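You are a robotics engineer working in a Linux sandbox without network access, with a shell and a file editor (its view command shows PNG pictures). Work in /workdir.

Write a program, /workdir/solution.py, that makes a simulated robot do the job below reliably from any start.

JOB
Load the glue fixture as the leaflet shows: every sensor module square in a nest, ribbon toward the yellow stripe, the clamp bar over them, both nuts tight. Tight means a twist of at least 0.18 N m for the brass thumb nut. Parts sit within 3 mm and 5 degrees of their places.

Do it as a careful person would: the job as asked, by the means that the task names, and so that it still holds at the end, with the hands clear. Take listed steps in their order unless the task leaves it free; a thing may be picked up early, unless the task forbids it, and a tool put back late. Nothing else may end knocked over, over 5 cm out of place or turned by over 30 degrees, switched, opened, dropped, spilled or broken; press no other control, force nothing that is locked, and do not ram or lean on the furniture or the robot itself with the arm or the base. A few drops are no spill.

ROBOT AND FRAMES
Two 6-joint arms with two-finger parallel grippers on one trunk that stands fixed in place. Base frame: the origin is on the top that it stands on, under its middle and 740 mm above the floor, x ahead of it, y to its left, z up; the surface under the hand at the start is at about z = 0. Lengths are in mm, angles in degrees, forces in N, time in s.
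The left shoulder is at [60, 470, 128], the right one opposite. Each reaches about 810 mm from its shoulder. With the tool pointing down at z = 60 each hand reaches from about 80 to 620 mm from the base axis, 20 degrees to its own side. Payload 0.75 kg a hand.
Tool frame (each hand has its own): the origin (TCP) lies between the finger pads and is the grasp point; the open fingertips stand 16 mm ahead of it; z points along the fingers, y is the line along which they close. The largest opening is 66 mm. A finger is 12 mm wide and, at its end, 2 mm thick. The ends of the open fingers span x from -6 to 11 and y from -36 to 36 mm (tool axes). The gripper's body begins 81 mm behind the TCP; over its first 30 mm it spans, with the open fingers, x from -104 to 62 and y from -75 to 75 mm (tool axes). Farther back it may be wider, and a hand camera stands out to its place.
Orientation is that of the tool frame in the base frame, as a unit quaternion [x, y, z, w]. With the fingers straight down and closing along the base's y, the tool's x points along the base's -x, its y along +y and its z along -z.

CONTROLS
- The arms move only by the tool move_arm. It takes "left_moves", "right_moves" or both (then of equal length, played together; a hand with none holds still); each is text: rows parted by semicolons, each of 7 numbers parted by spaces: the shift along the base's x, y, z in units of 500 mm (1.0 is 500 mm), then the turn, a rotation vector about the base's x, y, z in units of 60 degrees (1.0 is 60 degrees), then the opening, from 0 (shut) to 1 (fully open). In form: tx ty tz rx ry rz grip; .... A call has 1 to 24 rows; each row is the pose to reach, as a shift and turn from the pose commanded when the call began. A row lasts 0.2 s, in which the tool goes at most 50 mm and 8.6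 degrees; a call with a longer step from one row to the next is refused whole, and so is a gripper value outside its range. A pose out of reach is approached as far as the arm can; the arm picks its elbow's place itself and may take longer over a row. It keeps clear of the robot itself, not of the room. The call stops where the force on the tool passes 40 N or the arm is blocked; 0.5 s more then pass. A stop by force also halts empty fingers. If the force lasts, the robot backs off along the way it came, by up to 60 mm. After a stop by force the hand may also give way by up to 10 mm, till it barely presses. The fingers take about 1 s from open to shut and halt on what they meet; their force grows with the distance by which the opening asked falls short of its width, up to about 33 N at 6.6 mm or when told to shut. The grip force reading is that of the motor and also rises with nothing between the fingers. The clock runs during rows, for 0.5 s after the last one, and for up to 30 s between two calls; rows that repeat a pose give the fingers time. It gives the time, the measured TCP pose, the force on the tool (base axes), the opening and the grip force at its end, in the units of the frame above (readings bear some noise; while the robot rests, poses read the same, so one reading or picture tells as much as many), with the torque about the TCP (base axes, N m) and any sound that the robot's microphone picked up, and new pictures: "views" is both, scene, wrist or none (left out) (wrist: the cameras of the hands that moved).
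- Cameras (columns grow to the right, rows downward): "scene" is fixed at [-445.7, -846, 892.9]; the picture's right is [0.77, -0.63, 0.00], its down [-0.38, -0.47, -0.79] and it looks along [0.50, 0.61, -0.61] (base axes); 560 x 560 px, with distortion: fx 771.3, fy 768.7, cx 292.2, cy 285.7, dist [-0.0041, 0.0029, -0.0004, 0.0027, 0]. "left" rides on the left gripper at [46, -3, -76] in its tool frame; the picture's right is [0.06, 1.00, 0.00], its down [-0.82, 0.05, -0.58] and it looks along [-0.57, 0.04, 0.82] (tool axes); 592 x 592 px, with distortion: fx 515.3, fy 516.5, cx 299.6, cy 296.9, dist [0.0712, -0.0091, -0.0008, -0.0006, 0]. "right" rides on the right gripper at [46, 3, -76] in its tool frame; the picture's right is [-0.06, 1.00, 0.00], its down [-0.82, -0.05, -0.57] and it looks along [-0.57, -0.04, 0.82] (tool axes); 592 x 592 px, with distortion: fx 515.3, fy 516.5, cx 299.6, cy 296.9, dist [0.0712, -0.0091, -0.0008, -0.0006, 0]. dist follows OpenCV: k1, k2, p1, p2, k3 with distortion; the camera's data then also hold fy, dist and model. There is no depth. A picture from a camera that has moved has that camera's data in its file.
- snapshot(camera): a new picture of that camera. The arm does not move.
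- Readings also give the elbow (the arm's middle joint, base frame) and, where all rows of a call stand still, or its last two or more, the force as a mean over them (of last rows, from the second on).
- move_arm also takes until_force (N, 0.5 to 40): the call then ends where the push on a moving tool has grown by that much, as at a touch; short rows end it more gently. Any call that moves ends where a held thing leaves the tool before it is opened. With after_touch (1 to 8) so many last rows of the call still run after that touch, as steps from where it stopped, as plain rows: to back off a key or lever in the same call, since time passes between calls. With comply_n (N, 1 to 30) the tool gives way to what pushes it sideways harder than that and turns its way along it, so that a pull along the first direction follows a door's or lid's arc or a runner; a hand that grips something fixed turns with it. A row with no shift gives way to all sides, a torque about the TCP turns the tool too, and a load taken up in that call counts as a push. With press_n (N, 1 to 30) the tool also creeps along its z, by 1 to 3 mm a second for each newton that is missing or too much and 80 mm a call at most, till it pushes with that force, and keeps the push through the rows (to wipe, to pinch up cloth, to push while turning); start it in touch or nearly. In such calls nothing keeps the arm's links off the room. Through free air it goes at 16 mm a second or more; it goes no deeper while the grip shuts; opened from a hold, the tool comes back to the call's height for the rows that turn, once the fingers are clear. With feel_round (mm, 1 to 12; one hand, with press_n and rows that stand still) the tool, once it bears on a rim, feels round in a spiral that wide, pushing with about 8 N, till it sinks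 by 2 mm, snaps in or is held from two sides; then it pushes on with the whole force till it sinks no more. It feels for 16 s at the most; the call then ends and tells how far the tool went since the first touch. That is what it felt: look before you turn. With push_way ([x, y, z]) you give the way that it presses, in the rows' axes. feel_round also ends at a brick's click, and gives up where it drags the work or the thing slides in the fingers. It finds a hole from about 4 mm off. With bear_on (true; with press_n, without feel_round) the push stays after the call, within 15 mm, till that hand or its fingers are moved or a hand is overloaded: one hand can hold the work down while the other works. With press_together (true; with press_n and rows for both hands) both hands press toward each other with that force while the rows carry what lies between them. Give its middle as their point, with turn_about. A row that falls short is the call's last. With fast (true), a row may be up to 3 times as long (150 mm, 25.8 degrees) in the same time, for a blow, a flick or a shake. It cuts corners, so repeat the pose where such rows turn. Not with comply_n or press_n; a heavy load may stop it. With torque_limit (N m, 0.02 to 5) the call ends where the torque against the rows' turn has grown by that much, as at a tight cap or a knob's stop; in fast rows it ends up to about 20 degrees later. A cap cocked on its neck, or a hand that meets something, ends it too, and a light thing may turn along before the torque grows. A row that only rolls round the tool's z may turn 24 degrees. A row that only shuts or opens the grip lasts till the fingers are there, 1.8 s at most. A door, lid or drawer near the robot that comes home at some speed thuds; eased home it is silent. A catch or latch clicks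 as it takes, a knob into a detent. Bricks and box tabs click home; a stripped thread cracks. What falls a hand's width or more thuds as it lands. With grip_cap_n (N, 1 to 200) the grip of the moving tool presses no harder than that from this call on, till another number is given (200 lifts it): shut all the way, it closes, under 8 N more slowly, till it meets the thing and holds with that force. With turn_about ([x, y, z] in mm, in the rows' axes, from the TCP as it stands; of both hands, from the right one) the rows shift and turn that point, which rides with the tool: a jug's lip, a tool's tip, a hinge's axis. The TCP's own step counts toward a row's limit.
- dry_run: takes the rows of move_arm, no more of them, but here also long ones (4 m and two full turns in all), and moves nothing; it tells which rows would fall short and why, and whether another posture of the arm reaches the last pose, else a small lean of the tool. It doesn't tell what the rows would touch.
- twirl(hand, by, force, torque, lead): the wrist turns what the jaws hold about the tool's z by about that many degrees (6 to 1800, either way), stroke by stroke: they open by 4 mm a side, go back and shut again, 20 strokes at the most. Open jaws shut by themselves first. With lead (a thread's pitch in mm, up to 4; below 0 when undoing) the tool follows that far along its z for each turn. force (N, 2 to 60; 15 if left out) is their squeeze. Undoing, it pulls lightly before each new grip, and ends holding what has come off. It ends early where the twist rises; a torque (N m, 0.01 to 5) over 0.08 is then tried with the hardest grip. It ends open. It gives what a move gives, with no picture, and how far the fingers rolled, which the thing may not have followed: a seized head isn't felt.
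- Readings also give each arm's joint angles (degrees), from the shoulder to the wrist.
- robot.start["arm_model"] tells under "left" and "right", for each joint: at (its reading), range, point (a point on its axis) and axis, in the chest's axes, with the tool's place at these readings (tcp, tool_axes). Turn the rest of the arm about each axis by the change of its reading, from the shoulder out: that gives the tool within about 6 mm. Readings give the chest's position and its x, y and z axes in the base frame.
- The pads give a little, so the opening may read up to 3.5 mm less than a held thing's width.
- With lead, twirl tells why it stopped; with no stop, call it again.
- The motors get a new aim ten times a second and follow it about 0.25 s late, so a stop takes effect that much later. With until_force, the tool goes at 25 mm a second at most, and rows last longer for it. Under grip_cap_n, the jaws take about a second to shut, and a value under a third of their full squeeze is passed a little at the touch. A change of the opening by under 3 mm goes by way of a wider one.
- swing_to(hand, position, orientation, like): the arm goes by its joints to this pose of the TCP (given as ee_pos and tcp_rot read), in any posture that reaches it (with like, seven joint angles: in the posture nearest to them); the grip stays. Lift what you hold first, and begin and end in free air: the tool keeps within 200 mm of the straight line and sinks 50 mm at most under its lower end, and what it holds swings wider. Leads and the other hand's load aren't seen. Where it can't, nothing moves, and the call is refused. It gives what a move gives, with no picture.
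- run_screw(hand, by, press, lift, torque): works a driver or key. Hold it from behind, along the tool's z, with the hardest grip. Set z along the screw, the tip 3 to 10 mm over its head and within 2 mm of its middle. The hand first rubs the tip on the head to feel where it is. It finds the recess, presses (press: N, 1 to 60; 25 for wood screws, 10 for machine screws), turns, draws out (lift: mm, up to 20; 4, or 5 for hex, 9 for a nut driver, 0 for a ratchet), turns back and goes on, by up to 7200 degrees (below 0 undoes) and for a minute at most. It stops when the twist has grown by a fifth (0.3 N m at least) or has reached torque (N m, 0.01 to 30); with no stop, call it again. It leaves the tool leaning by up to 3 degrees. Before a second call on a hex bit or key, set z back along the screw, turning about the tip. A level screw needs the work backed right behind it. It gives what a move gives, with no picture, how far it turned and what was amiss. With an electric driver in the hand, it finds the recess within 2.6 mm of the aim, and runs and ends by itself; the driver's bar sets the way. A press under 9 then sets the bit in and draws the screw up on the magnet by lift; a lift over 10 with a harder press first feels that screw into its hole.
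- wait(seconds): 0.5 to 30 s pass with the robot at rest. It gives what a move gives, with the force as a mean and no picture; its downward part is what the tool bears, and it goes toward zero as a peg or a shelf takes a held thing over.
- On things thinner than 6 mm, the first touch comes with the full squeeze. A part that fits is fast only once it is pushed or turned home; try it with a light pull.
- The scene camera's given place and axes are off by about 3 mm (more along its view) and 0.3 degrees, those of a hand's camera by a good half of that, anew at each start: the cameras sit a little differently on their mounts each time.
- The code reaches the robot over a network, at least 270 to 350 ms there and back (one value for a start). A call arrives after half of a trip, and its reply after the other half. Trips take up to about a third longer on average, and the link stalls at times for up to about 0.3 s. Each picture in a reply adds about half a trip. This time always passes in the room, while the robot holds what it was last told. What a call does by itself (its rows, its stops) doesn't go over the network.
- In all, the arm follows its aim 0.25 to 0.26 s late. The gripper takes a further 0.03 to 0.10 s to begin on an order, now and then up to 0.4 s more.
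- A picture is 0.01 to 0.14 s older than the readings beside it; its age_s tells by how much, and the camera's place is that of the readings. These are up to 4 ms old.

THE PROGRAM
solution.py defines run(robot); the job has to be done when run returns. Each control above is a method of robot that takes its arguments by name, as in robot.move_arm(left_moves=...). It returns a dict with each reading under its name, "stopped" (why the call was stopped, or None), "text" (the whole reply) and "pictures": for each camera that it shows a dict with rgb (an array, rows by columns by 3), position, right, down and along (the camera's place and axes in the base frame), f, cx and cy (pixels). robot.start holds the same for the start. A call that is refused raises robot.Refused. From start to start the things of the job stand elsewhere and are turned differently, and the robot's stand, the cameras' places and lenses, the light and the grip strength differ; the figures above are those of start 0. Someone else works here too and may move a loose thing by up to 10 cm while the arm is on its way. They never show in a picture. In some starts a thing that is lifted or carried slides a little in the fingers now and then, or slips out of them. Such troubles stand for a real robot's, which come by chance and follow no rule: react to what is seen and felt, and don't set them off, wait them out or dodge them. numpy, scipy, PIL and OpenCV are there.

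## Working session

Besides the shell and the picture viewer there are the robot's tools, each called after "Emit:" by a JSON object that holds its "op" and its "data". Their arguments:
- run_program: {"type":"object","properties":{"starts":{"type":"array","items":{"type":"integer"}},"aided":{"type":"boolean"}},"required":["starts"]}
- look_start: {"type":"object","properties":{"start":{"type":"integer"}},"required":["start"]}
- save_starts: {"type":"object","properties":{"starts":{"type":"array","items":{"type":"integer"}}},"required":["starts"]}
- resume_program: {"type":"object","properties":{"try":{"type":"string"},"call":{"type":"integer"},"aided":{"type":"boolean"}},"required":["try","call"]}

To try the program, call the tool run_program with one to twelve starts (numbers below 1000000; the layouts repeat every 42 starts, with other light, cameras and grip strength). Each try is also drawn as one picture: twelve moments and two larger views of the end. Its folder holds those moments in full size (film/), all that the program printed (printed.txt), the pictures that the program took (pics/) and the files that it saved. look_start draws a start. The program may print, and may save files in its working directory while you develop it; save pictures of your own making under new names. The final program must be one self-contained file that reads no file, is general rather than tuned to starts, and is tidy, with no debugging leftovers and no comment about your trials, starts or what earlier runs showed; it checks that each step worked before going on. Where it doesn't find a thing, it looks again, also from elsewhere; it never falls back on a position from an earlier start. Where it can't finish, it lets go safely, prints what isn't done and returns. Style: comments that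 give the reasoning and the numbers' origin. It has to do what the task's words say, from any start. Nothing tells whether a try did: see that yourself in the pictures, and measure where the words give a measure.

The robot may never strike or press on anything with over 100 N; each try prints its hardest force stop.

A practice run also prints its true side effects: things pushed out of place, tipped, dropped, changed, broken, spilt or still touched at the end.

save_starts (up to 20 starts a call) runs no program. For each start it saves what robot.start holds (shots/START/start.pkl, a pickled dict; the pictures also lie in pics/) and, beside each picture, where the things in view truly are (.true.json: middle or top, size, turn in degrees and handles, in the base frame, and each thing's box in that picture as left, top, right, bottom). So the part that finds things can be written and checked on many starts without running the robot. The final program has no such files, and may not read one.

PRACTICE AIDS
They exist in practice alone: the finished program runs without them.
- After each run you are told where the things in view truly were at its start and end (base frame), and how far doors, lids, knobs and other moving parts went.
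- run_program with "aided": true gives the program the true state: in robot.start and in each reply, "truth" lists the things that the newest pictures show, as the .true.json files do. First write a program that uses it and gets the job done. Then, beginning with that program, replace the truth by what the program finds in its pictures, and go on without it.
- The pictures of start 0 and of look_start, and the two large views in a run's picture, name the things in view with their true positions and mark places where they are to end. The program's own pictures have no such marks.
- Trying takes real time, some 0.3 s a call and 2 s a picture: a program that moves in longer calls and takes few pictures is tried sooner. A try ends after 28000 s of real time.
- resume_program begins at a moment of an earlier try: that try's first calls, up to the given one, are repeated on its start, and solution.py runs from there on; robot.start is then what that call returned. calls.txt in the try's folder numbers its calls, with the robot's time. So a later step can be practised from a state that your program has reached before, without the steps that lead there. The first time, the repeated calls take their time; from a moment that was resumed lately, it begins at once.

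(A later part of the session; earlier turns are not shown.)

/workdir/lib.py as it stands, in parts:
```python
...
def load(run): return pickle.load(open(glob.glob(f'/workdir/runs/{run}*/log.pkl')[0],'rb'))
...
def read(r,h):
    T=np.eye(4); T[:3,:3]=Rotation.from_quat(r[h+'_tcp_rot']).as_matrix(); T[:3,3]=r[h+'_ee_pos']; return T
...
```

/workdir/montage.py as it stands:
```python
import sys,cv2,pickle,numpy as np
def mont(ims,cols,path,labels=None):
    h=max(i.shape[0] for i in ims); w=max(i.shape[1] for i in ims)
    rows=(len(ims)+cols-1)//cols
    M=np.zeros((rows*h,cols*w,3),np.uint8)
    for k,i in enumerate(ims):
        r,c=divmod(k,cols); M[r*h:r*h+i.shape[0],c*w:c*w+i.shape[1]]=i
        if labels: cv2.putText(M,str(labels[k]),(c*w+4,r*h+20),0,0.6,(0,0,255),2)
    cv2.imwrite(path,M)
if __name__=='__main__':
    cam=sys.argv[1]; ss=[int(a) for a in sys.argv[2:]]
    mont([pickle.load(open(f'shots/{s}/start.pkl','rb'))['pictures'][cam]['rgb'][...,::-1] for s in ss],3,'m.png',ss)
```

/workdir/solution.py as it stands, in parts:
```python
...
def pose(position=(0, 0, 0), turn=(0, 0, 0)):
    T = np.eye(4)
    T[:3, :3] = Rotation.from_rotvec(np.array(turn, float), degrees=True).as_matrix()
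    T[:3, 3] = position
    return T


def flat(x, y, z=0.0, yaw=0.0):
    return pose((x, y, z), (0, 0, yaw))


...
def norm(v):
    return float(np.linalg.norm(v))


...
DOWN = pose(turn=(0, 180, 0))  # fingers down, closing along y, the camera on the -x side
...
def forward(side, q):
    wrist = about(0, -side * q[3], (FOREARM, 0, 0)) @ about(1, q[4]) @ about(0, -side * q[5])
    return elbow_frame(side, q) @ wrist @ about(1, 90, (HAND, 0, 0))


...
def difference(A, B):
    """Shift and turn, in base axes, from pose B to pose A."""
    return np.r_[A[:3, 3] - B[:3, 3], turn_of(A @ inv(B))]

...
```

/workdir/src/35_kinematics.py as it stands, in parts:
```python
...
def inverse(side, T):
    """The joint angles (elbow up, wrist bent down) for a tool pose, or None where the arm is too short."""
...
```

```bash
cd /workdir && cat > t8.py <<'E'
from lib import *
for s in (1,5,9):
    L=load(f'007_start{s}/..//007_start{s}') if 0 else pickle.load(open(f'runs/007_start{s}/log.pkl','rb'))
    print('start',s)
    prev={}
    for r in L[1:]:
        if 'hand' not in r: continue
        h=r['hand']; side=1 if h=='left' else -1
        qc=inverse(side,r['cmd']); q=r['q']
        mv=q-prev.get(h,q); prev[h]=q
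        print('%-7s %-5s'%(r['tag'],h),'cmd-q',np.round(qc-q,2),'moved',np.round(mv,2),'sent',np.round(r['sent'],2))
E
python t8.py
```

```text
start 1
survey  left  cmd-q [-0.06  0.62 -1.1   0.65  0.6   0.19] moved [0. 0. 0. 0. 0. 0.] sent [ 22.21  26.31 -36.57  23.54  24.49  33.48]
survey  left  cmd-q [-0.26 -1.18  1.04  0.7  -0.56 -0.82] moved [ 17.7  -21.49  31.3    6.35 -14.65  15.5 ] sent [ 17.6  -23.    32.81   6.57 -15.43  14.87]
survey  left  cmd-q [-36.77  -5.61   4.55 -20.82  10.16 -45.95] moved [-29.64 -30.03  27.32  -6.87  14.46 -28.31] sent [-64.24 -35.52  32.19 -27.51  23.73 -71.37]
survey  left  cmd-q [-51.19  26.86 -24.49 -29.61  -0.23 -64.32] moved [-2.72  0.66 -0.03 -1.42  0.19 -3.52] sent [-33.83  22.8  -20.1  -20.48   0.16 -43.09]
survey  right cmd-q [-0.03 -0.61  0.1   0.35  0.94 -0.03] moved [0. 0. 0. 0. 0. 0.] sent [-5.09 -5.52 -5.74 23.56 24.07  6.69]
survey  right cmd-q [ 0.03 -0.68  1.29  0.51 -0.34 -0.87] moved [ 18.76 -21.72  32.62   6.21 -13.85  15.78] sent [ 18.63 -21.83  34.01   6.27 -15.1   14.66]
survey  right cmd-q [-36.15  -5.96   5.35 -21.5    9.59 -45.55] moved [-29.51 -29.73  27.42  -6.85  13.99 -28.35] sent [-64.78 -35.32  32.08 -27.67  23.26 -71.86]
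survey  right cmd-q [-53.01  27.18 -24.05 -30.96  -1.1  -66.38] moved [-1.32  0.12  0.04 -0.7   0.11 -1.63] sent [-34.49  22.7  -20.31 -20.67   0.16 -43.55]
fix     left  cmd-q [-38.79  -3.5    5.29  -6.39  -1.32 -38.29] moved [ 26.53  40.49 -14.6  -12.45 -43.02  15.32] sent [ 26.57  40.58 -15.7  -12.18 -42.94  15.5 ]
far0    left  cmd-q [-39.05  -2.82   6.04  -2.44  -6.29 -38.4 ] moved [  0.11   3.41   7.58  -8.14 -16.12   1.8 ] sent [  0.11   3.54   8.32  -8.52 -16.32   2.08]
far1    left  cmd-q [-38.85  -2.95   5.33  -1.01  -6.15 -38.8 ] moved [ 0.08  0.1  -0.3  -0.82 -0.34  0.53] sent [ 0.    0.13 -1.26 -0.38 -0.19  0.27]
far2    left  cmd-q [-39.18  -2.45   5.08  -2.26  -4.89 -38.41] moved [-0.26  0.    0.54  0.88 -0.1  -0.27] sent [-0.5   0.03  1.04  1.04  0.65 -0.36]
small0  left  cmd-q [-38.55  -2.91   6.05  -2.38  -6.45 -38.05] moved [ 0.01  0.55 -0.01 -0.22 -0.65 -0.59] sent [ 0.67  0.61  0.09 -1.04 -1.42  0.01]
small1  left  cmd-q [-38.79  -2.96   6.22  -1.92  -6.34 -38.48] moved [ 0.38  0.02  0.08 -0.61 -0.53  1.1 ] sent [ 0.16  0.07  0.1  -0.22 -0.27  0.69]
small2  left  cmd-q [-39.06  -2.63   5.5   -2.27  -5.45 -38.24] moved [-0.31  0.25 -0.11  0.6   0.54 -0.45] sent [-0.73  0.05  0.02  0.99  0.75 -0.61]
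small0  left  cmd-q [-39.05  -4.27   6.    -1.09  -6.39 -39.02] moved [ 0.17 -0.05  0.09 -0.28 -0.05 -0.4 ] sent [ 0.63 -1.28  0.03 -0.81 -0.81 -0.01]
small1  left  cmd-q [-39.32  -3.97   4.88   0.38  -5.36 -39.44] moved [ 0.07 -0.01 -0.35 -0.08 -0.47  0.91] sent [-0.54 -0.04 -1.    0.67 -0.26  0.49]
small2  left  cmd-q [-39.35  -3.76   5.49  -1.34  -5.21 -39.17] moved [-0.35 -0.07  0.33  0.49  0.37 -0.56] sent [-0.11 -0.03  1.29  0.15  0.71 -0.62]
small0  left  cmd-q [-39.29  -3.6    5.38  -1.23  -6.16 -39.27] moved [-0.26 -0.03  0.32 -0.33 -0.45 -0.58] sent [-0.12 -0.02  0.38 -0.93 -1.02 -0.33]
small1  left  cmd-q [-39.23  -3.97   5.83  -0.92  -6.07 -39.4 ] moved [ 0.45 -0.1   0.33 -0.33 -0.39  0.36] sent [ 0.64  0.01  0.06 -0.   -0.07  0.35]
small2  left  cmd-q [-38.94  -2.47   4.69  -1.25  -5.19 -38.45] moved [-0.4   0.04 -0.67  0.52  0.5  -0.16] sent [-0.81  1.16 -1.26  0.93  0.82 -0.21]
fix     left  cmd-q [-39.1   -2.94   6.3   -2.03  -6.69 -38.6 ] moved [ 0.63  0.58  1.08 -0.48 -1.11  0.5 ] sent [ 0.93  0.6   1.85 -0.78 -1.66  0.49]
fix     left  cmd-q [-38.74  -1.25   1.31  -1.66   0.1  -38.3 ] moved [-0.23 -0.55 -2.04  0.2   2.84 90.31] sent [-0.71 -1.98 -2.12  0.9   2.15 89.89]
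start 5
survey  left  cmd-q [-0.19  0.6  -1.19  1.14  0.79  0.12] moved [0. 0. 0. 0. 0. 0.] sent [ 49.16  27.09 -46.33  23.66  33.43  60.33]
survey  left  cmd-q [-0.2  -1.3   1.28  0.88 -0.82 -0.56] moved [ 17.38 -21.5   30.99   7.08 -14.14  14.97] sent [ 17.47 -23.02  32.71   7.06 -15.25  14.81]
survey  left  cmd-q [-37.32  -5.96   4.8  -20.75  10.15 -45.85] moved [-29.01 -29.83  27.46  -7.    14.24 -27.72] sent [-64.05 -35.53  32.41 -27.75  23.4  -70.91]
survey  left  cmd-q [-53.4   27.41 -24.54 -29.96  -0.13 -66.17] moved [-1.36 -0.11  0.13 -0.75 -0.05 -1.46] sent [-34.27  22.59 -20.02 -20.59   0.04 -43.23]
survey  right cmd-q [-0.1   0.53 -1.12  0.7   0.66 -0.02] moved [0. 0. 0. 0. 0. 0.] sent [ 36.23  30.9  -49.45  23.59  32.72  47.51]
survey  right cmd-q [-0.32 -1.3   1.27  0.97 -0.68 -0.39] moved [ 17.72 -21.55  31.01   6.19 -14.41  14.68] sent [ 17.57 -23.09  32.79   6.63 -15.38  14.66]
survey  right cmd-q [-36.71  -5.23   3.98 -20.56  10.24 -45.39] moved [-29.98 -30.44  28.25  -6.87  14.36 -27.99] sent [-64.3  -35.54  32.46 -27.28  23.54 -70.76]
survey  right cmd-q [-52.49  28.11 -25.81 -29.91   0.31 -65.53] moved [-0.93 -0.05  0.13 -0.49  0.14 -1.37] sent [-33.55  23.18 -20.76 -20.26   0.08 -42.8 ]
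fix     right cmd-q [-44.94  11.09 -12.97  -7.23   1.07 -43.74] moved [ 13.71  23.83   6.69 -13.74 -45.98   1.99] sent [ 14.36  24.07   5.76 -13.9  -46.08   2.57]
far0    right cmd-q [-45.62  10.33 -11.81  -0.72  -2.31 -45.74] moved [  0.81   4.73   8.04  -8.18 -19.38   2.95] sent [  0.81   4.81   8.72  -7.93 -19.41   2.93]
far1    right cmd-q [-45.29  10.19 -12.45   0.39  -1.36 -45.74] moved [ 0.08  0.08 -0.48  0.5  -0.14  0.06] sent [-0.01  0.08 -1.32  0.85 -0.03 -0.02]
far2    right cmd-q [-45.56  10.54 -12.09  -1.43  -2.09 -45.3 ] moved [-0.36  0.06  0.14 -0.11  0.46 -0.19] sent [-0.5  -0.    1.15 -0.85  0.5  -0.1 ]
small0  right cmd-q [-45.7   10.15 -11.64  -0.47  -2.12 -45.95] moved [ 0.54  0.56  0.89 -0.37 -2.15  0.16] sent [ 0.73  0.7   0.71 -0.14 -2.25  0.16]
small1  right cmd-q [-45.58  10.49 -13.17  -0.09  -0.77 -45.65] moved [-0.21  0.13 -0.23  0.31  0.31  0.31] sent [-0.82  0.08 -1.17  0.83  0.9  -0.19]
small2  right cmd-q [-45.85   9.76 -12.75  -0.37  -1.34 -46.33] moved [-0.46 -0.04  0.29 -0.05  0.16 -0.55] sent [-0.11 -1.2   1.05 -0.68  0.09 -0.41]
small0  right cmd-q [-45.83   9.21 -12.45   1.51  -1.68 -46.92] moved [ 0.73 -0.08 -0.48 -0.37 -0.14 -0.  ] sent [ 0.79 -0.06 -1.1  -0.04 -0.67  0.18]
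small1  right cmd-q [-45.89  10.01 -12.83   0.06  -0.75 -46.  ] moved [-0.84 -0.12  0.69  0.88 -0.39 -0.03] sent [-0.94  0.02  1.39  0.93 -0.03  0.08]
small2  right cmd-q [-45.35  10.27 -12.92  -0.55  -1.42 -45.68] moved [ 0.66 -0.03 -0.08 -0.82  0.42  0.17] sent [ 0.9   1.18 -1.3  -1.15  0.86  0.11]
small0  right cmd-q [-44.97  10.27 -13.    -0.    -1.44 -45.05] moved [-0.38  1.09 -1.14  0.5   0.26 -0.06] sent [-0.76  0.82 -0.67  0.87 -0.76 -0.15]
small1  right cmd-q [-45.76   9.44 -12.07   0.63  -1.79 -46.64] moved [ 0.28 -0.57  0.8  -0.64 -0.83  0.04] sent [ 0.62 -1.46  1.47 -0.83 -0.52  0.01]
small2  right cmd-q [-44.85  10.56 -13.43  -0.52  -0.58 -44.9 ] moved [-0.47  0.37 -0.3   0.9   0.26 -0.02] sent [-0.66  1.51 -1.33  1.02  0.81 -0.04]
fix     right cmd-q [-45.42  10.03 -11.99  -0.85  -2.05 -45.7 ] moved [ 0.49  0.27  1.13 -0.74 -1.17 -0.03] sent [ 0.91  0.18  2.02 -1.08 -1.74  0.19]
fix     right cmd-q [-44.05  11.92 -16.14  -2.61   3.76 -43.3 ] moved [-0.11 -1.02 -2.    0.43  3.09 90.49] sent [-0.58 -2.34 -2.06  0.86  2.43 90.12]
start 9
survey  left  cmd-q [-0.1   0.16 -0.72  1.15  0.27  0.36] moved [0. 0. 0. 0. 0. 0.] sent [ 49.2   27.05 -53.6   23.66  40.86  60.35]
survey  left  cmd-q [-0.23 -1.61  1.6   1.04 -0.89 -0.56] moved [ 17.72 -21.9   31.23   6.86 -14.96  15.59] sent [ 17.57 -23.46  33.19   7.07 -15.76  15.04]
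survey  left  cmd-q [-37.24  -5.76   4.39 -20.95  10.5  -46.17] moved [-29.86 -30.13  28.09  -6.8   14.43 -28.41] sent [-64.29 -35.58  32.64 -27.52  23.71 -71.29]
survey  left  cmd-q [-52.69  27.49 -24.97 -30.27   0.01 -66.08] moved [-1.36 -0.07  0.06 -0.69  0.25 -1.61] sent [-33.66  22.84 -20.41 -20.56   0.17 -42.91]
survey  right cmd-q [-0.06  0.2  -0.84  0.68  0.54 -0.01] moved [0. 0. 0. 0. 0. 0.] sent [ 32.88  46.17 -49.08  23.76  17.37  44.11]
survey  right cmd-q [ 0.09 -1.16  0.63  0.49 -0.51 -0.3 ] moved [ 17.47 -22.25  31.95   6.61 -14.72  14.77] sent [ 17.6  -23.42  33.06   6.6  -15.49  14.68]
survey  right cmd-q [-36.5   -5.64   3.83 -20.46  10.46 -44.96] moved [-29.47 -29.95  27.42  -7.25  14.34 -28.32] sent [-64.01 -35.18  31.8  -27.73  23.74 -70.83]
survey  right cmd-q [-52.65  27.66 -25.45 -30.08   0.25 -65.52] moved [-1.07 -0.1   0.01 -0.49  0.21 -1.1 ] sent [-33.77  23.06 -20.59 -20.32   0.28 -42.55]
fix     right cmd-q [-46.13  -3.54   4.31  -7.32  -0.14 -44.52] moved [ 28.62  31.47  -1.8  -12.58 -46.63  16.6 ] sent [ 28.78  30.73  -1.84 -12.54 -46.94  16.77]
far0    right cmd-q [-47.21  -2.75   4.62  -2.14  -5.58 -46.24] moved [  0.46   3.36   9.05  -8.98 -17.25   2.88] sent [  0.35   3.57   9.22  -9.16 -16.84   2.86]
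far1    right cmd-q [-46.99  -2.7    3.72  -1.23  -5.12 -45.87] moved [-0.01  0.33 -1.13 -0.47  0.61  0.09] sent [-0.61  0.21 -1.83 -0.18  0.91 -0.02]
far2    right cmd-q [-47.57  -3.3    3.8   -0.62  -4.28 -46.94] moved [-0.31 -0.28  0.6   0.69 -0.54 -0.06] sent [-0.1  -1.31  1.3   0.89 -0.7  -0.12]
small0  right cmd-q [-46.93  -2.64   4.8   -1.9   -5.84 -46.18] moved [ 0.29  0.65  0.43 -0.69 -0.86 -0.06] sent [ 0.67  2.    0.4  -1.   -0.98 -0.1 ]
small1  right cmd-q [-46.69  -2.63   3.86  -1.12  -4.81 -45.81] moved [-0.29  0.42 -0.51  0.7  -0.14 -0.17] sent [-0.62  0.15 -1.04  0.89 -0.12 -0.04]
small2  right cmd-q [-47.4   -3.79   4.57  -1.1   -5.39 -46.98] moved [ 0.2  -0.42  0.85 -0.63 -0.06  0.06] sent [ 0.66 -1.48  1.47 -1.    0.02  0.23]
small0  right cmd-q [-46.96  -2.31   3.41  -0.74  -4.88 -45.81] moved [-0.02 -0.07 -0.14  0.17 -0.1   0.01] sent [-0.58  1.29 -1.21  0.83 -0.13  0.04]
small1  right cmd-q [-46.69  -2.24   3.44  -1.45  -4.38 -45.43] moved [-0.23  0.09 -0.12  0.23 -0.13  0.  ] sent [-0.06  0.16 -0.07  0.06  0.5   0.03]
small2  right cmd-q [-46.76  -2.66   4.7   -2.75  -5.73 -45.59] moved [ 0.21  0.13  0.24 -0.32  0.51  0.14] sent [ 0.67  0.07  1.   -0.77  0.19  0.02]
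small0  right cmd-q [-46.4   -2.67   3.82  -0.72  -4.82 -45.72] moved [-0.1   0.79 -1.01  0.2  -0.71  0.03] sent [-0.65  0.61 -1.67  0.76 -0.95 -0.23]
small1  right cmd-q [-47.16  -3.53   4.01  -1.55  -4.85 -46.48] moved [-0.16 -0.19  0.57 -0.09  0.34 -0.23] sent [-0.05 -1.44  1.34 -0.65  0.76 -0.26]
small2  right cmd-q [-46.58  -4.02   3.99   0.39  -4.51 -46.86] moved [ 0.23 -0.2  -0.37  0.09 -0.16 -0.16] sent [ 0.61 -0.05 -1.23  0.6  -0.58 -0.02]
fix     right cmd-q [-47.05  -2.37   4.28  -1.93  -5.53 -46.05] moved [ 0.26 -0.04  1.84 -0.4  -1.33  0.46] sent [ 0.08  1.57  2.15 -0.6  -1.16  0.43]
fix     right cmd-q [-45.93  -0.57  -0.32  -2.16   1.56 -44.77] moved [-0.33 -0.39 -2.39  0.57  2.84 90.1 ] sent [-0.68 -1.74 -2.6   0.95  2.53 89.86]
```

```bash
cd /workdir && cat > t8.py <<'E'
from lib import *
L=pickle.load(open(f'runs/007_start1/log.pkl','rb'))
for i in (2,3,4,10): print(i,L[i]['stopped'],L[i]['text'],'\n')
print(json.dumps(L[0]['arm_model'])[:3000])
E
python t8.py
```

```text
2 None time_s: 5.2
left_ee_pos: [100.6, 139.2, 310.3]
left_tcp_rot: [-0.004, 0.966, 0.003, -0.257]
left_wrist_force: [3.3, -6.7, 4.4]
left_moment: [0.17, -0.02, -0.11]
left_width: 66.3
left_grasp_force: 0.1
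left_joint angles: [67.1, 1.1, 0.0, 78.0, 29.3, 111.0, 75.8]
left_elbow: [84.9, 411.1, 427.6]
right_ee_pos: [344.2, -79.6, 224.7]
right_tcp_rot: [-0.001, 1.0, -0.006, -0.004]
right_wrist_force: [-0.7, -1.1, -0.1]
right_moment: [0.09, -0.05, 0.0]
right_width: 65.9
right_grasp_force: 0.1
right_joint angles: [53.9, 27.6, 0.0, 51.3, 0.0, 102.0, 53.8]
right_elbow: [173.2, -315.2, 366.3]
left joints allow a turn about the tool's z of: [250.0, -100.0]
chest position: [0.1, 0.1, 127.9]
chest axes: [[1.0, 0.0, 0.0], [0.0, 1.0, 0.0], [0.0, 0.0, 1.0]] 

3 None time_s: 7.4
left_ee_pos: [118.6, 346.9, 316.5]
left_tcp_rot: [-0.004, 0.967, -0.005, -0.256]
left_wrist_force: [1.8, -2.8, 2.6]
left_moment: [-0.17, -0.1, 0.06]
left_width: 66.3
left_grasp_force: 0.0
left_joint angles: [37.6, -28.9, 0.0, 105.3, 22.4, 125.4, 47.5]
left_elbow: [-16.0, 529.6, 419.2]
left hand out of reach, approached as far as the arm can: row 6 (row 6: joint 5 at its end (1 is at the shoulder); short by 11.0 mm and 0.0 degrees)
right_ee_pos: [344.2, -79.7, 224.7]
right_tcp_rot: [-0.001, 1.0, -0.006, -0.004]
right_wrist_force: [-1.1, -0.9, -0.6]
right_moment: [0.08, -0.05, 0.01]
right_width: 65.9
right_grasp_force: 0.0
right_joint angles: [53.9, 27.6, 0.0, 51.3, 0.0, 102.0, 53.8]
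right_elbow: [173.2, -315.2, 366.3]
left joints allow a turn about the tool's z of: [220.0, -120.0]
chest position: [0.1, 0.1, 127.9]
chest axes: [[1.0, 0.0, 0.0], [0.0, 1.0, 0.0], [0.0, 0.0, 1.0]] 

4 None time_s: 8.6
left_ee_pos: [128.2, 351.9, 314.0]
left_tcp_rot: [-0.003, 0.967, -0.006, -0.254]
left_wrist_force: [-0.5, -0.1, -0.5]
left_moment: [-0.15, -0.17, 0.07]
left_width: 66.3
left_grasp_force: 0.1
left_joint angles: [34.8, -28.3, 0.0, 105.3, 21.0, 125.6, 43.9]
left_elbow: [-12.9, 520.0, 420.6]
left hand out of reach, approached as far as the arm can: row 1 (row 1: joint 5 at its end (1 is at the shoulder); short by 25.0 mm and 0.0 degrees)
right_ee_pos: [344.2, -79.7, 224.7]
right_tcp_rot: [-0.001, 1.0, -0.006, -0.004]
right_wrist_force: [-0.4, -0.8, 0.2]
right_moment: [0.08, -0.1, 0.0]
right_width: 65.9
right_grasp_force: 0.1
right_joint angles: [53.9, 27.6, 0.0, 51.3, 0.0, 102.1, 53.8]
right_elbow: [173.2, -315.2, 366.3]
left joints allow a turn about the tool's z of: [210.0, -130.0]
chest position: [0.1, 0.1, 127.9]
chest axes: [[1.0, 0.0, 0.0], [0.0, 1.0, 0.0], [0.0, 0.0, 1.0]] 

10 None time_s: 21.0
left_ee_pos: [224.4, 108.9, 145.0]
left_tcp_rot: [0.004, 0.996, 0.005, -0.087]
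left_wrist_force: [-3.2, 6.1, -1.1]
left_moment: [0.1, 0.15, -0.05]
left_width: 66.3
left_grasp_force: 0.0
left_joint angles: [61.2, 12.3, 0.0, 90.6, 8.6, 82.6, 59.3]
left_elbow: [120.8, 364.0, 410.4]
right_ee_pos: [120.9, -349.4, 314.4]
right_tcp_rot: [0.002, 0.966, 0.002, -0.258]
right_wrist_force: [0.5, 0.9, 0.3]
right_moment: [0.13, 0.0, -0.04]
right_width: 65.9
right_grasp_force: 0.0
right_joint angles: [36.7, -28.7, 0.0, 105.7, 21.9, 125.6, 46.2]
right_elbow: [-12.3, -524.7, 418.1]
left joints allow a turn about the tool's z of: [230.0, -110.0]
chest position: [0.1, 0.1, 127.9]
chest axes: [[1.0, 0.0, 0.0], [0.0, 1.0, 0.0], [0.0, 0.0, 1.0]] 

{"left": {"at": [27.14, -3.06, 0.0, 82.11, 0.0, 101.82, 27.01], "range": [[-175.0, 175.0], [-104.0, 70.0], [0.0, 0.0], [2.0, 178.0], [-175.0, 175.0], [-105.0, 126.0], [-175.0, 175.0]], "point": [[60.0, 470.0, -48.0], [60.0, 470.0, 0.0], [60.0, 470.0, 0.0], [98.7, 450.2, 302.8], [273.4, 360.6, 340.8], [360.8, 315.8, 359.8], [359.4, 316.5, 255.0]], "axis": [[0.0, 0.0, -1.0], [0.4562, 0.8899, 0.0], [0.0, 0.0, 0.0], [0.4562, 0.8899, 0.0], [-0.8737, 0.4479, -0.1899], [0.4562, 0.8899, 0.0], [0.0135, -0.0069, 0.9999]], "slides": [false, false, false, false, false, false, false], "tcp": [358.2, 317.2, 160.0], "tool_axes": [[-0.9999, 0.0015, 0.0127], [0.0016, 1.0, 0.0069], [-0.0127, 0.0069, -0.9999]]}, "right": {"at": [53.95, 27.59, 0.0, 51.26, 0.04, 102.14, 53.77], "range": [[-175.0, 175.0], [-104.0, 70.0], [0.0, 0.0], [2.0, 178.0], [-175.0, 175.0], [-105.0, 126.0], [-175.0, 175.0]], "point": [[60.0, -470.0, -48.0], [60.0, -470.0, 0.0], [60.0, -470.0, 0.0], [172.8, -315.0, 238.3], [288.3, -156.3, 277.0], [346.1, -77.0, 296.3], [344.9, -78.4, 191.6]], "axis": [[0.0, 0.0, 1.0], [-0.8085, 0.5885, 0.0], [0.0, 0.0, 0.0], [-0.8085, 0.5885,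 0.0], [0.5774, 0.7932, 0.1934], [-0.8086, 0.5884, 0.0006], [-0.0107, -0.0136, -0.9999]], "slides": [false, false, false, false, false, false, false], "tcp": [344.0, -79.7, 96.6], "tool_axes": [[-0.9999, -0.0023, 0.0099], [-0.0025, 0.9999, -0.0136], [-0.0099, -0.0136, -0.9999]]}}
```

View /workdir/runs/007_start1/film.png

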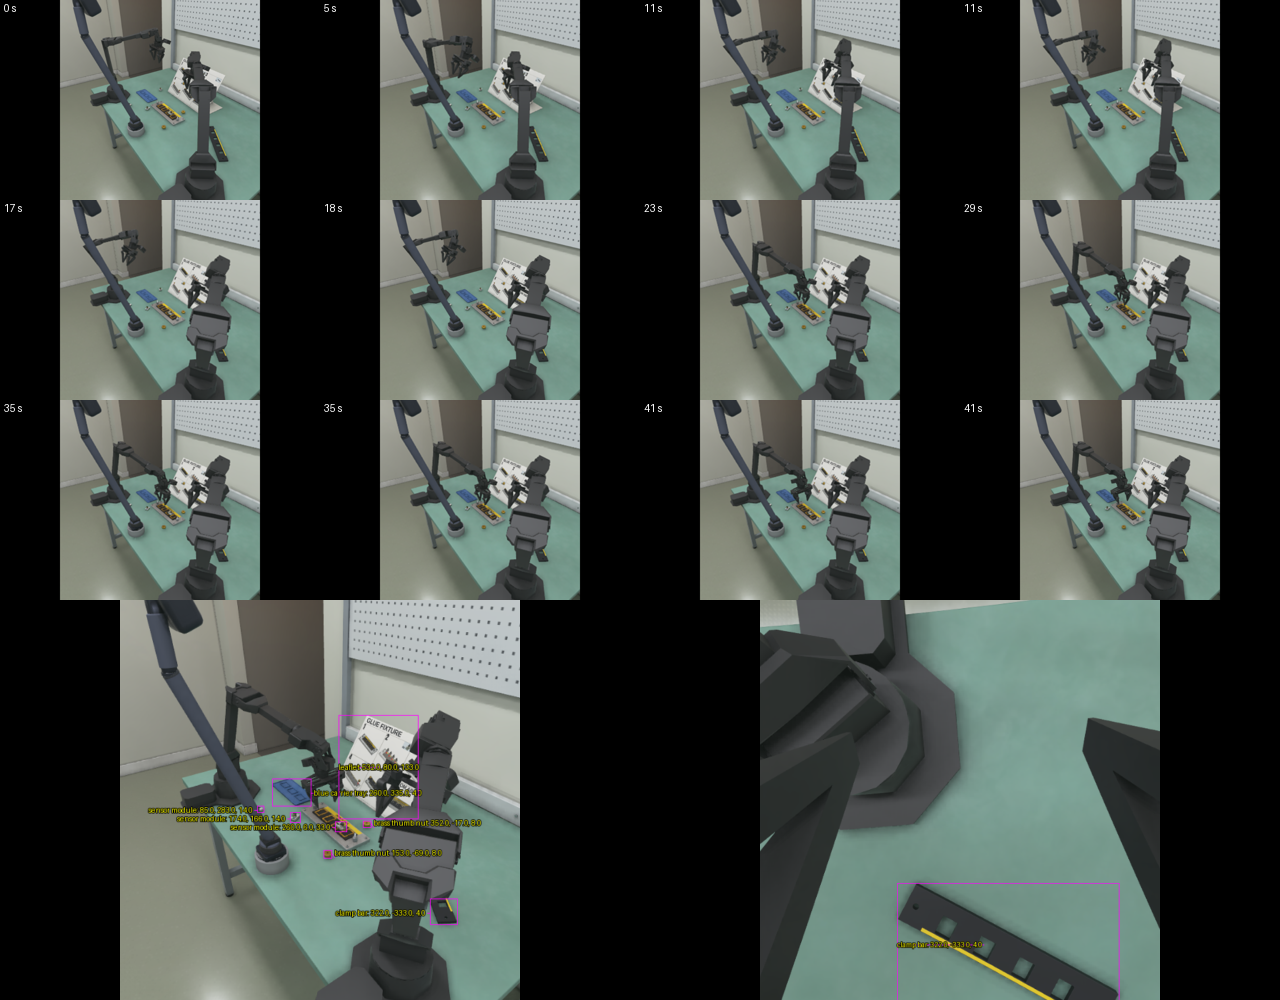

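```bash
cd /workdir && cat > exp_fric.py <<'E'

import pickle
class Arm:
    def __init__(s, robot, name, log):
        s.robot, s.name, s.side, s.log = robot, name, 1 if name=='left' else -1, log
        s.grip=1; s.take(robot.start); s.cmd=s.read.copy()
    def take(s, r):
        s.read=np.eye(4); s.read[:3,:3]=Rotation.from_quat(r[s.name+'_tcp_rot']).as_matrix(); s.read[:3,3]=r[s.name+'_ee_pos']
        s.q=inverse(s.side,s.read)
    def send(s,Ts,tag='',**kw):
        rows=[]
        for T in Ts:
            d=difference(T,s.cmd); rows.append(np.r_[d[:3]/500,d[3:]/60,s.grip])
        r=s.robot.move_arm(**{s.name+'_moves':';'.join(' '.join('%.6f'%v for v in x) for x in rows)},**kw)
        s.cmd=Ts[-1]; s.take(r); s.rec(r,tag)
        if r['stopped'] or 'out of reach' in r['text']: print(r['text'])
    def rec(s,r,tag):
        s.log.append(dict(tag=tag,t=r['time_s'],qc=inverse(s.side,s.cmd),q=s.q,joints=r[s.name+'_joint angles'],read=s.read,cmd=s.cmd,force=r[s.name+'_wrist_force']))
    def wait(s,t,tag='wait'):
        r=s.robot.wait(seconds=t); s.take(r); s.rec(r,tag)
    def go(s,T,**kw):
        d=difference(T,s.cmd); n=int(max(norm(d[:3])/40,norm(d[3:])/7))+1
        Ts=[]
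        for t in np.arange(1,n+1)/n:
            U=pose(turn=d[3:]*t)@s.cmd; U[:3,3]=s.cmd[:3,3]+d[:3]*t; Ts.append(U)
        s.send(Ts,**kw)
    def jq(s,qs,tag): s.send([forward(s.side,q) for q in qs],tag)
def tool(x,y,z,yaw=0,pitch=0): return flat(x,y,z,yaw)@pose(turn=(0,pitch,0))@DOWN
def run(robot):
    log=[]; a=Arm(robot,'left',log); b=Arm(robot,'right',[])
    b.go(tool(280,-350,250))
    a.go(tool(200,100,250)); a.go(tool(200,50,110),tag='go'); a.wait(1); a.wait(3)
    q0=inverse(1,a.cmd); one=np.ones(6)
    for st,n in((.1,20),(.25,10)):
        q=q0.copy()
        for sg,m in((1,n),(-1,2*n),(1,n)):
            for k in range(m):
                q=q+sg*st; a.jq([q],'st%g'%st)
            a.wait(1)
    rng=np.random.default_rng(0)
    for k in range(8):
        g=q0+rng.normal(0,.3,6)
        a.jq([g+amp*sg*np.array([.6,1.2,1.1,.7,.6,.3]) for i,amp in enumerate(np.linspace(1,.25,9)) for sg in [(-1)**i]*2]+[g],'dither')
    for k in range(8):
        g=q0+rng.normal(0,.3,6)
        a.jq([g-2]*3+[g-1,g-.5,g,g],'runup')
    for k in range(8):
        g=q0+rng.normal(0,.3,6)
        a.jq([g-2]*3+[g,g],'runup2')
    for k in range(40):
        g=q0+rng.normal(0,.6,6)
        a.jq([g,g],'rand')
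    pickle.dump(log,open('log.pkl','wb'))
E
cat src/[1-3]*.py exp_fric.py > solution.py
```

```text
(no output)
```

Emit:
{"op": "run_program", "data": {"starts": [0,1,5], "aided": true}}

```text
start 0: the program ran to its end; ended at 270 s after 195 calls; force stops 0; side effects: none; picture: runs/008_start0/film.png
truly, at the start (base frame, mm): sensor module middle [411.0, 350.0, 14.0], turned 154.0 degrees; sensor module middle [387.0, 274.0, 14.0], turned 154.0 degrees; sensor module middle [372.0, 141.0, 14.0], turned 147.0 degrees; sensor module middle [262.0, 24.0, 33.0], turned -81.0 degrees; clamp bar middle [139.0, -277.0, 4.0], turned -52.0 degrees; brass thumb nut middle [399.0, -199.0, 8.0], turned -47.0 degrees; brass thumb nut middle [369.0, -101.0, 8.0], turned 11.0 degrees; blue carrier tray middle [260.0, 335.0, 4.0], turned -90.0 degrees; leaflet middle [580.0, 61.0, 133.0], turned -88.0 degrees
truly, at the end (base frame, mm): sensor module middle [411.0, 350.0, 14.0], turned 154.0 degrees; sensor module middle [387.0, 274.0, 14.0], turned 154.0 degrees; sensor module middle [372.0, 141.0, 14.0], turned 147.0 degrees; sensor module middle [262.0, 24.0, 33.0], turned -81.0 degrees; clamp bar middle [139.0, -277.0, 4.0], turned -52.0 degrees; brass thumb nut middle [369.0, -101.0, 8.0], turned 11.0 degrees; blue carrier tray middle [260.0, 335.0, 4.0], turned -90.0 degrees; leaflet middle [580.0, 61.0, 133.0], turned -88.0 degrees

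start 1: the program ran to its end; ended at 264 s after 195 calls; force stops 0; side effects: none; picture: runs/008_start1/film.png
truly, at the start (base frame, mm): sensor module middle [408.0, 351.0, 14.0], turned -130.0 degrees; sensor module middle [174.0, 166.0, 14.0], turned -152.0 degrees; sensor module middle [85.0, 283.0, 14.0], turned -159.0 degrees; sensor module middle [260.0, 6.0, 33.0], turned -82.0 degrees; clamp bar middle [322.0, -333.0, 4.0], turned -122.0 degrees; brass thumb nut middle [153.0, -69.0, 8.0], turned 136.0 degrees; brass thumb nut middle [352.0, -17.0, 8.0], turned -31.0 degrees; leaflet middle [532.0, 80.0, 133.0], turned -92.0 degrees; blue carrier tray middle [260.0, 335.0, 4.0], turned -90.0 degrees
truly, at the end (base frame, mm): sensor module middle [408.0, 351.0, 14.0], turned -130.0 degrees; sensor module middle [174.0, 166.0, 14.0], turned -152.0 degrees; sensor module middle [85.0, 283.0, 14.0], turned -159.0 degrees; sensor module middle [260.0, 6.0, 33.0], turned -82.0 degrees; clamp bar middle [322.0, -333.0, 4.0], turned -122.0 degrees; brass thumb nut middle [153.0, -69.0, 8.0], turned 136.0 degrees; brass thumb nut middle [352.0, -17.0, 8.0], turned -31.0 degrees; blue carrier tray middle [260.0, 335.0, 4.0], turned -90.0 degrees; leaflet middle [532.0, 80.0, 133.0], turned -92.0 degrees

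start 5: the program ran to its end; ended at 270 s after 195 calls; force stops 0; side effects: none; picture: runs/008_start5/film.png
truly, at the start (base frame, mm): sensor module middle [337.0, 260.0, 14.0], turned 176.0 degrees; sensor module middle [156.0, -149.0, 14.0], turned 160.0 degrees; sensor module middle [124.0, -22.0, 14.0], turned 104.0 degrees; sensor module middle [262.0, -176.0, 33.0], turned -81.0 degrees; clamp bar middle [385.0, -313.0, 4.0], turned 90.0 degrees; brass thumb nut middle [101.0, -301.0, 8.0], turned 160.0 degrees; brass thumb nut middle [109.0, -207.0, 8.0], turned 72.0 degrees; leaflet middle [539.0, -131.0, 133.0], turned -90.0 degrees; blue carrier tray middle [260.0, 135.0, 4.0], turned -90.0 degrees
truly, at the end (base frame, mm): sensor module middle [337.0, 260.0, 14.0], turned 176.0 degrees; sensor module middle [156.0, -149.0, 14.0], turned 160.0 degrees; sensor module middle [124.0, -22.0, 14.0], turned 104.0 degrees; sensor module middle [262.0, -176.0, 33.0], turned -81.0 degrees; clamp bar middle [385.0, -313.0, 4.0], turned 90.0 degrees; brass thumb nut middle [101.0, -301.0, 8.0], turned 160.0 degrees; brass thumb nut middle [109.0, -207.0, 8.0], turned 72.0 degrees; blue carrier tray middle [260.0, 135.0, 4.0], turned -90.0 degrees; leaflet middle [539.0, -131.0, 133.0], turned -90.0 degrees
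```

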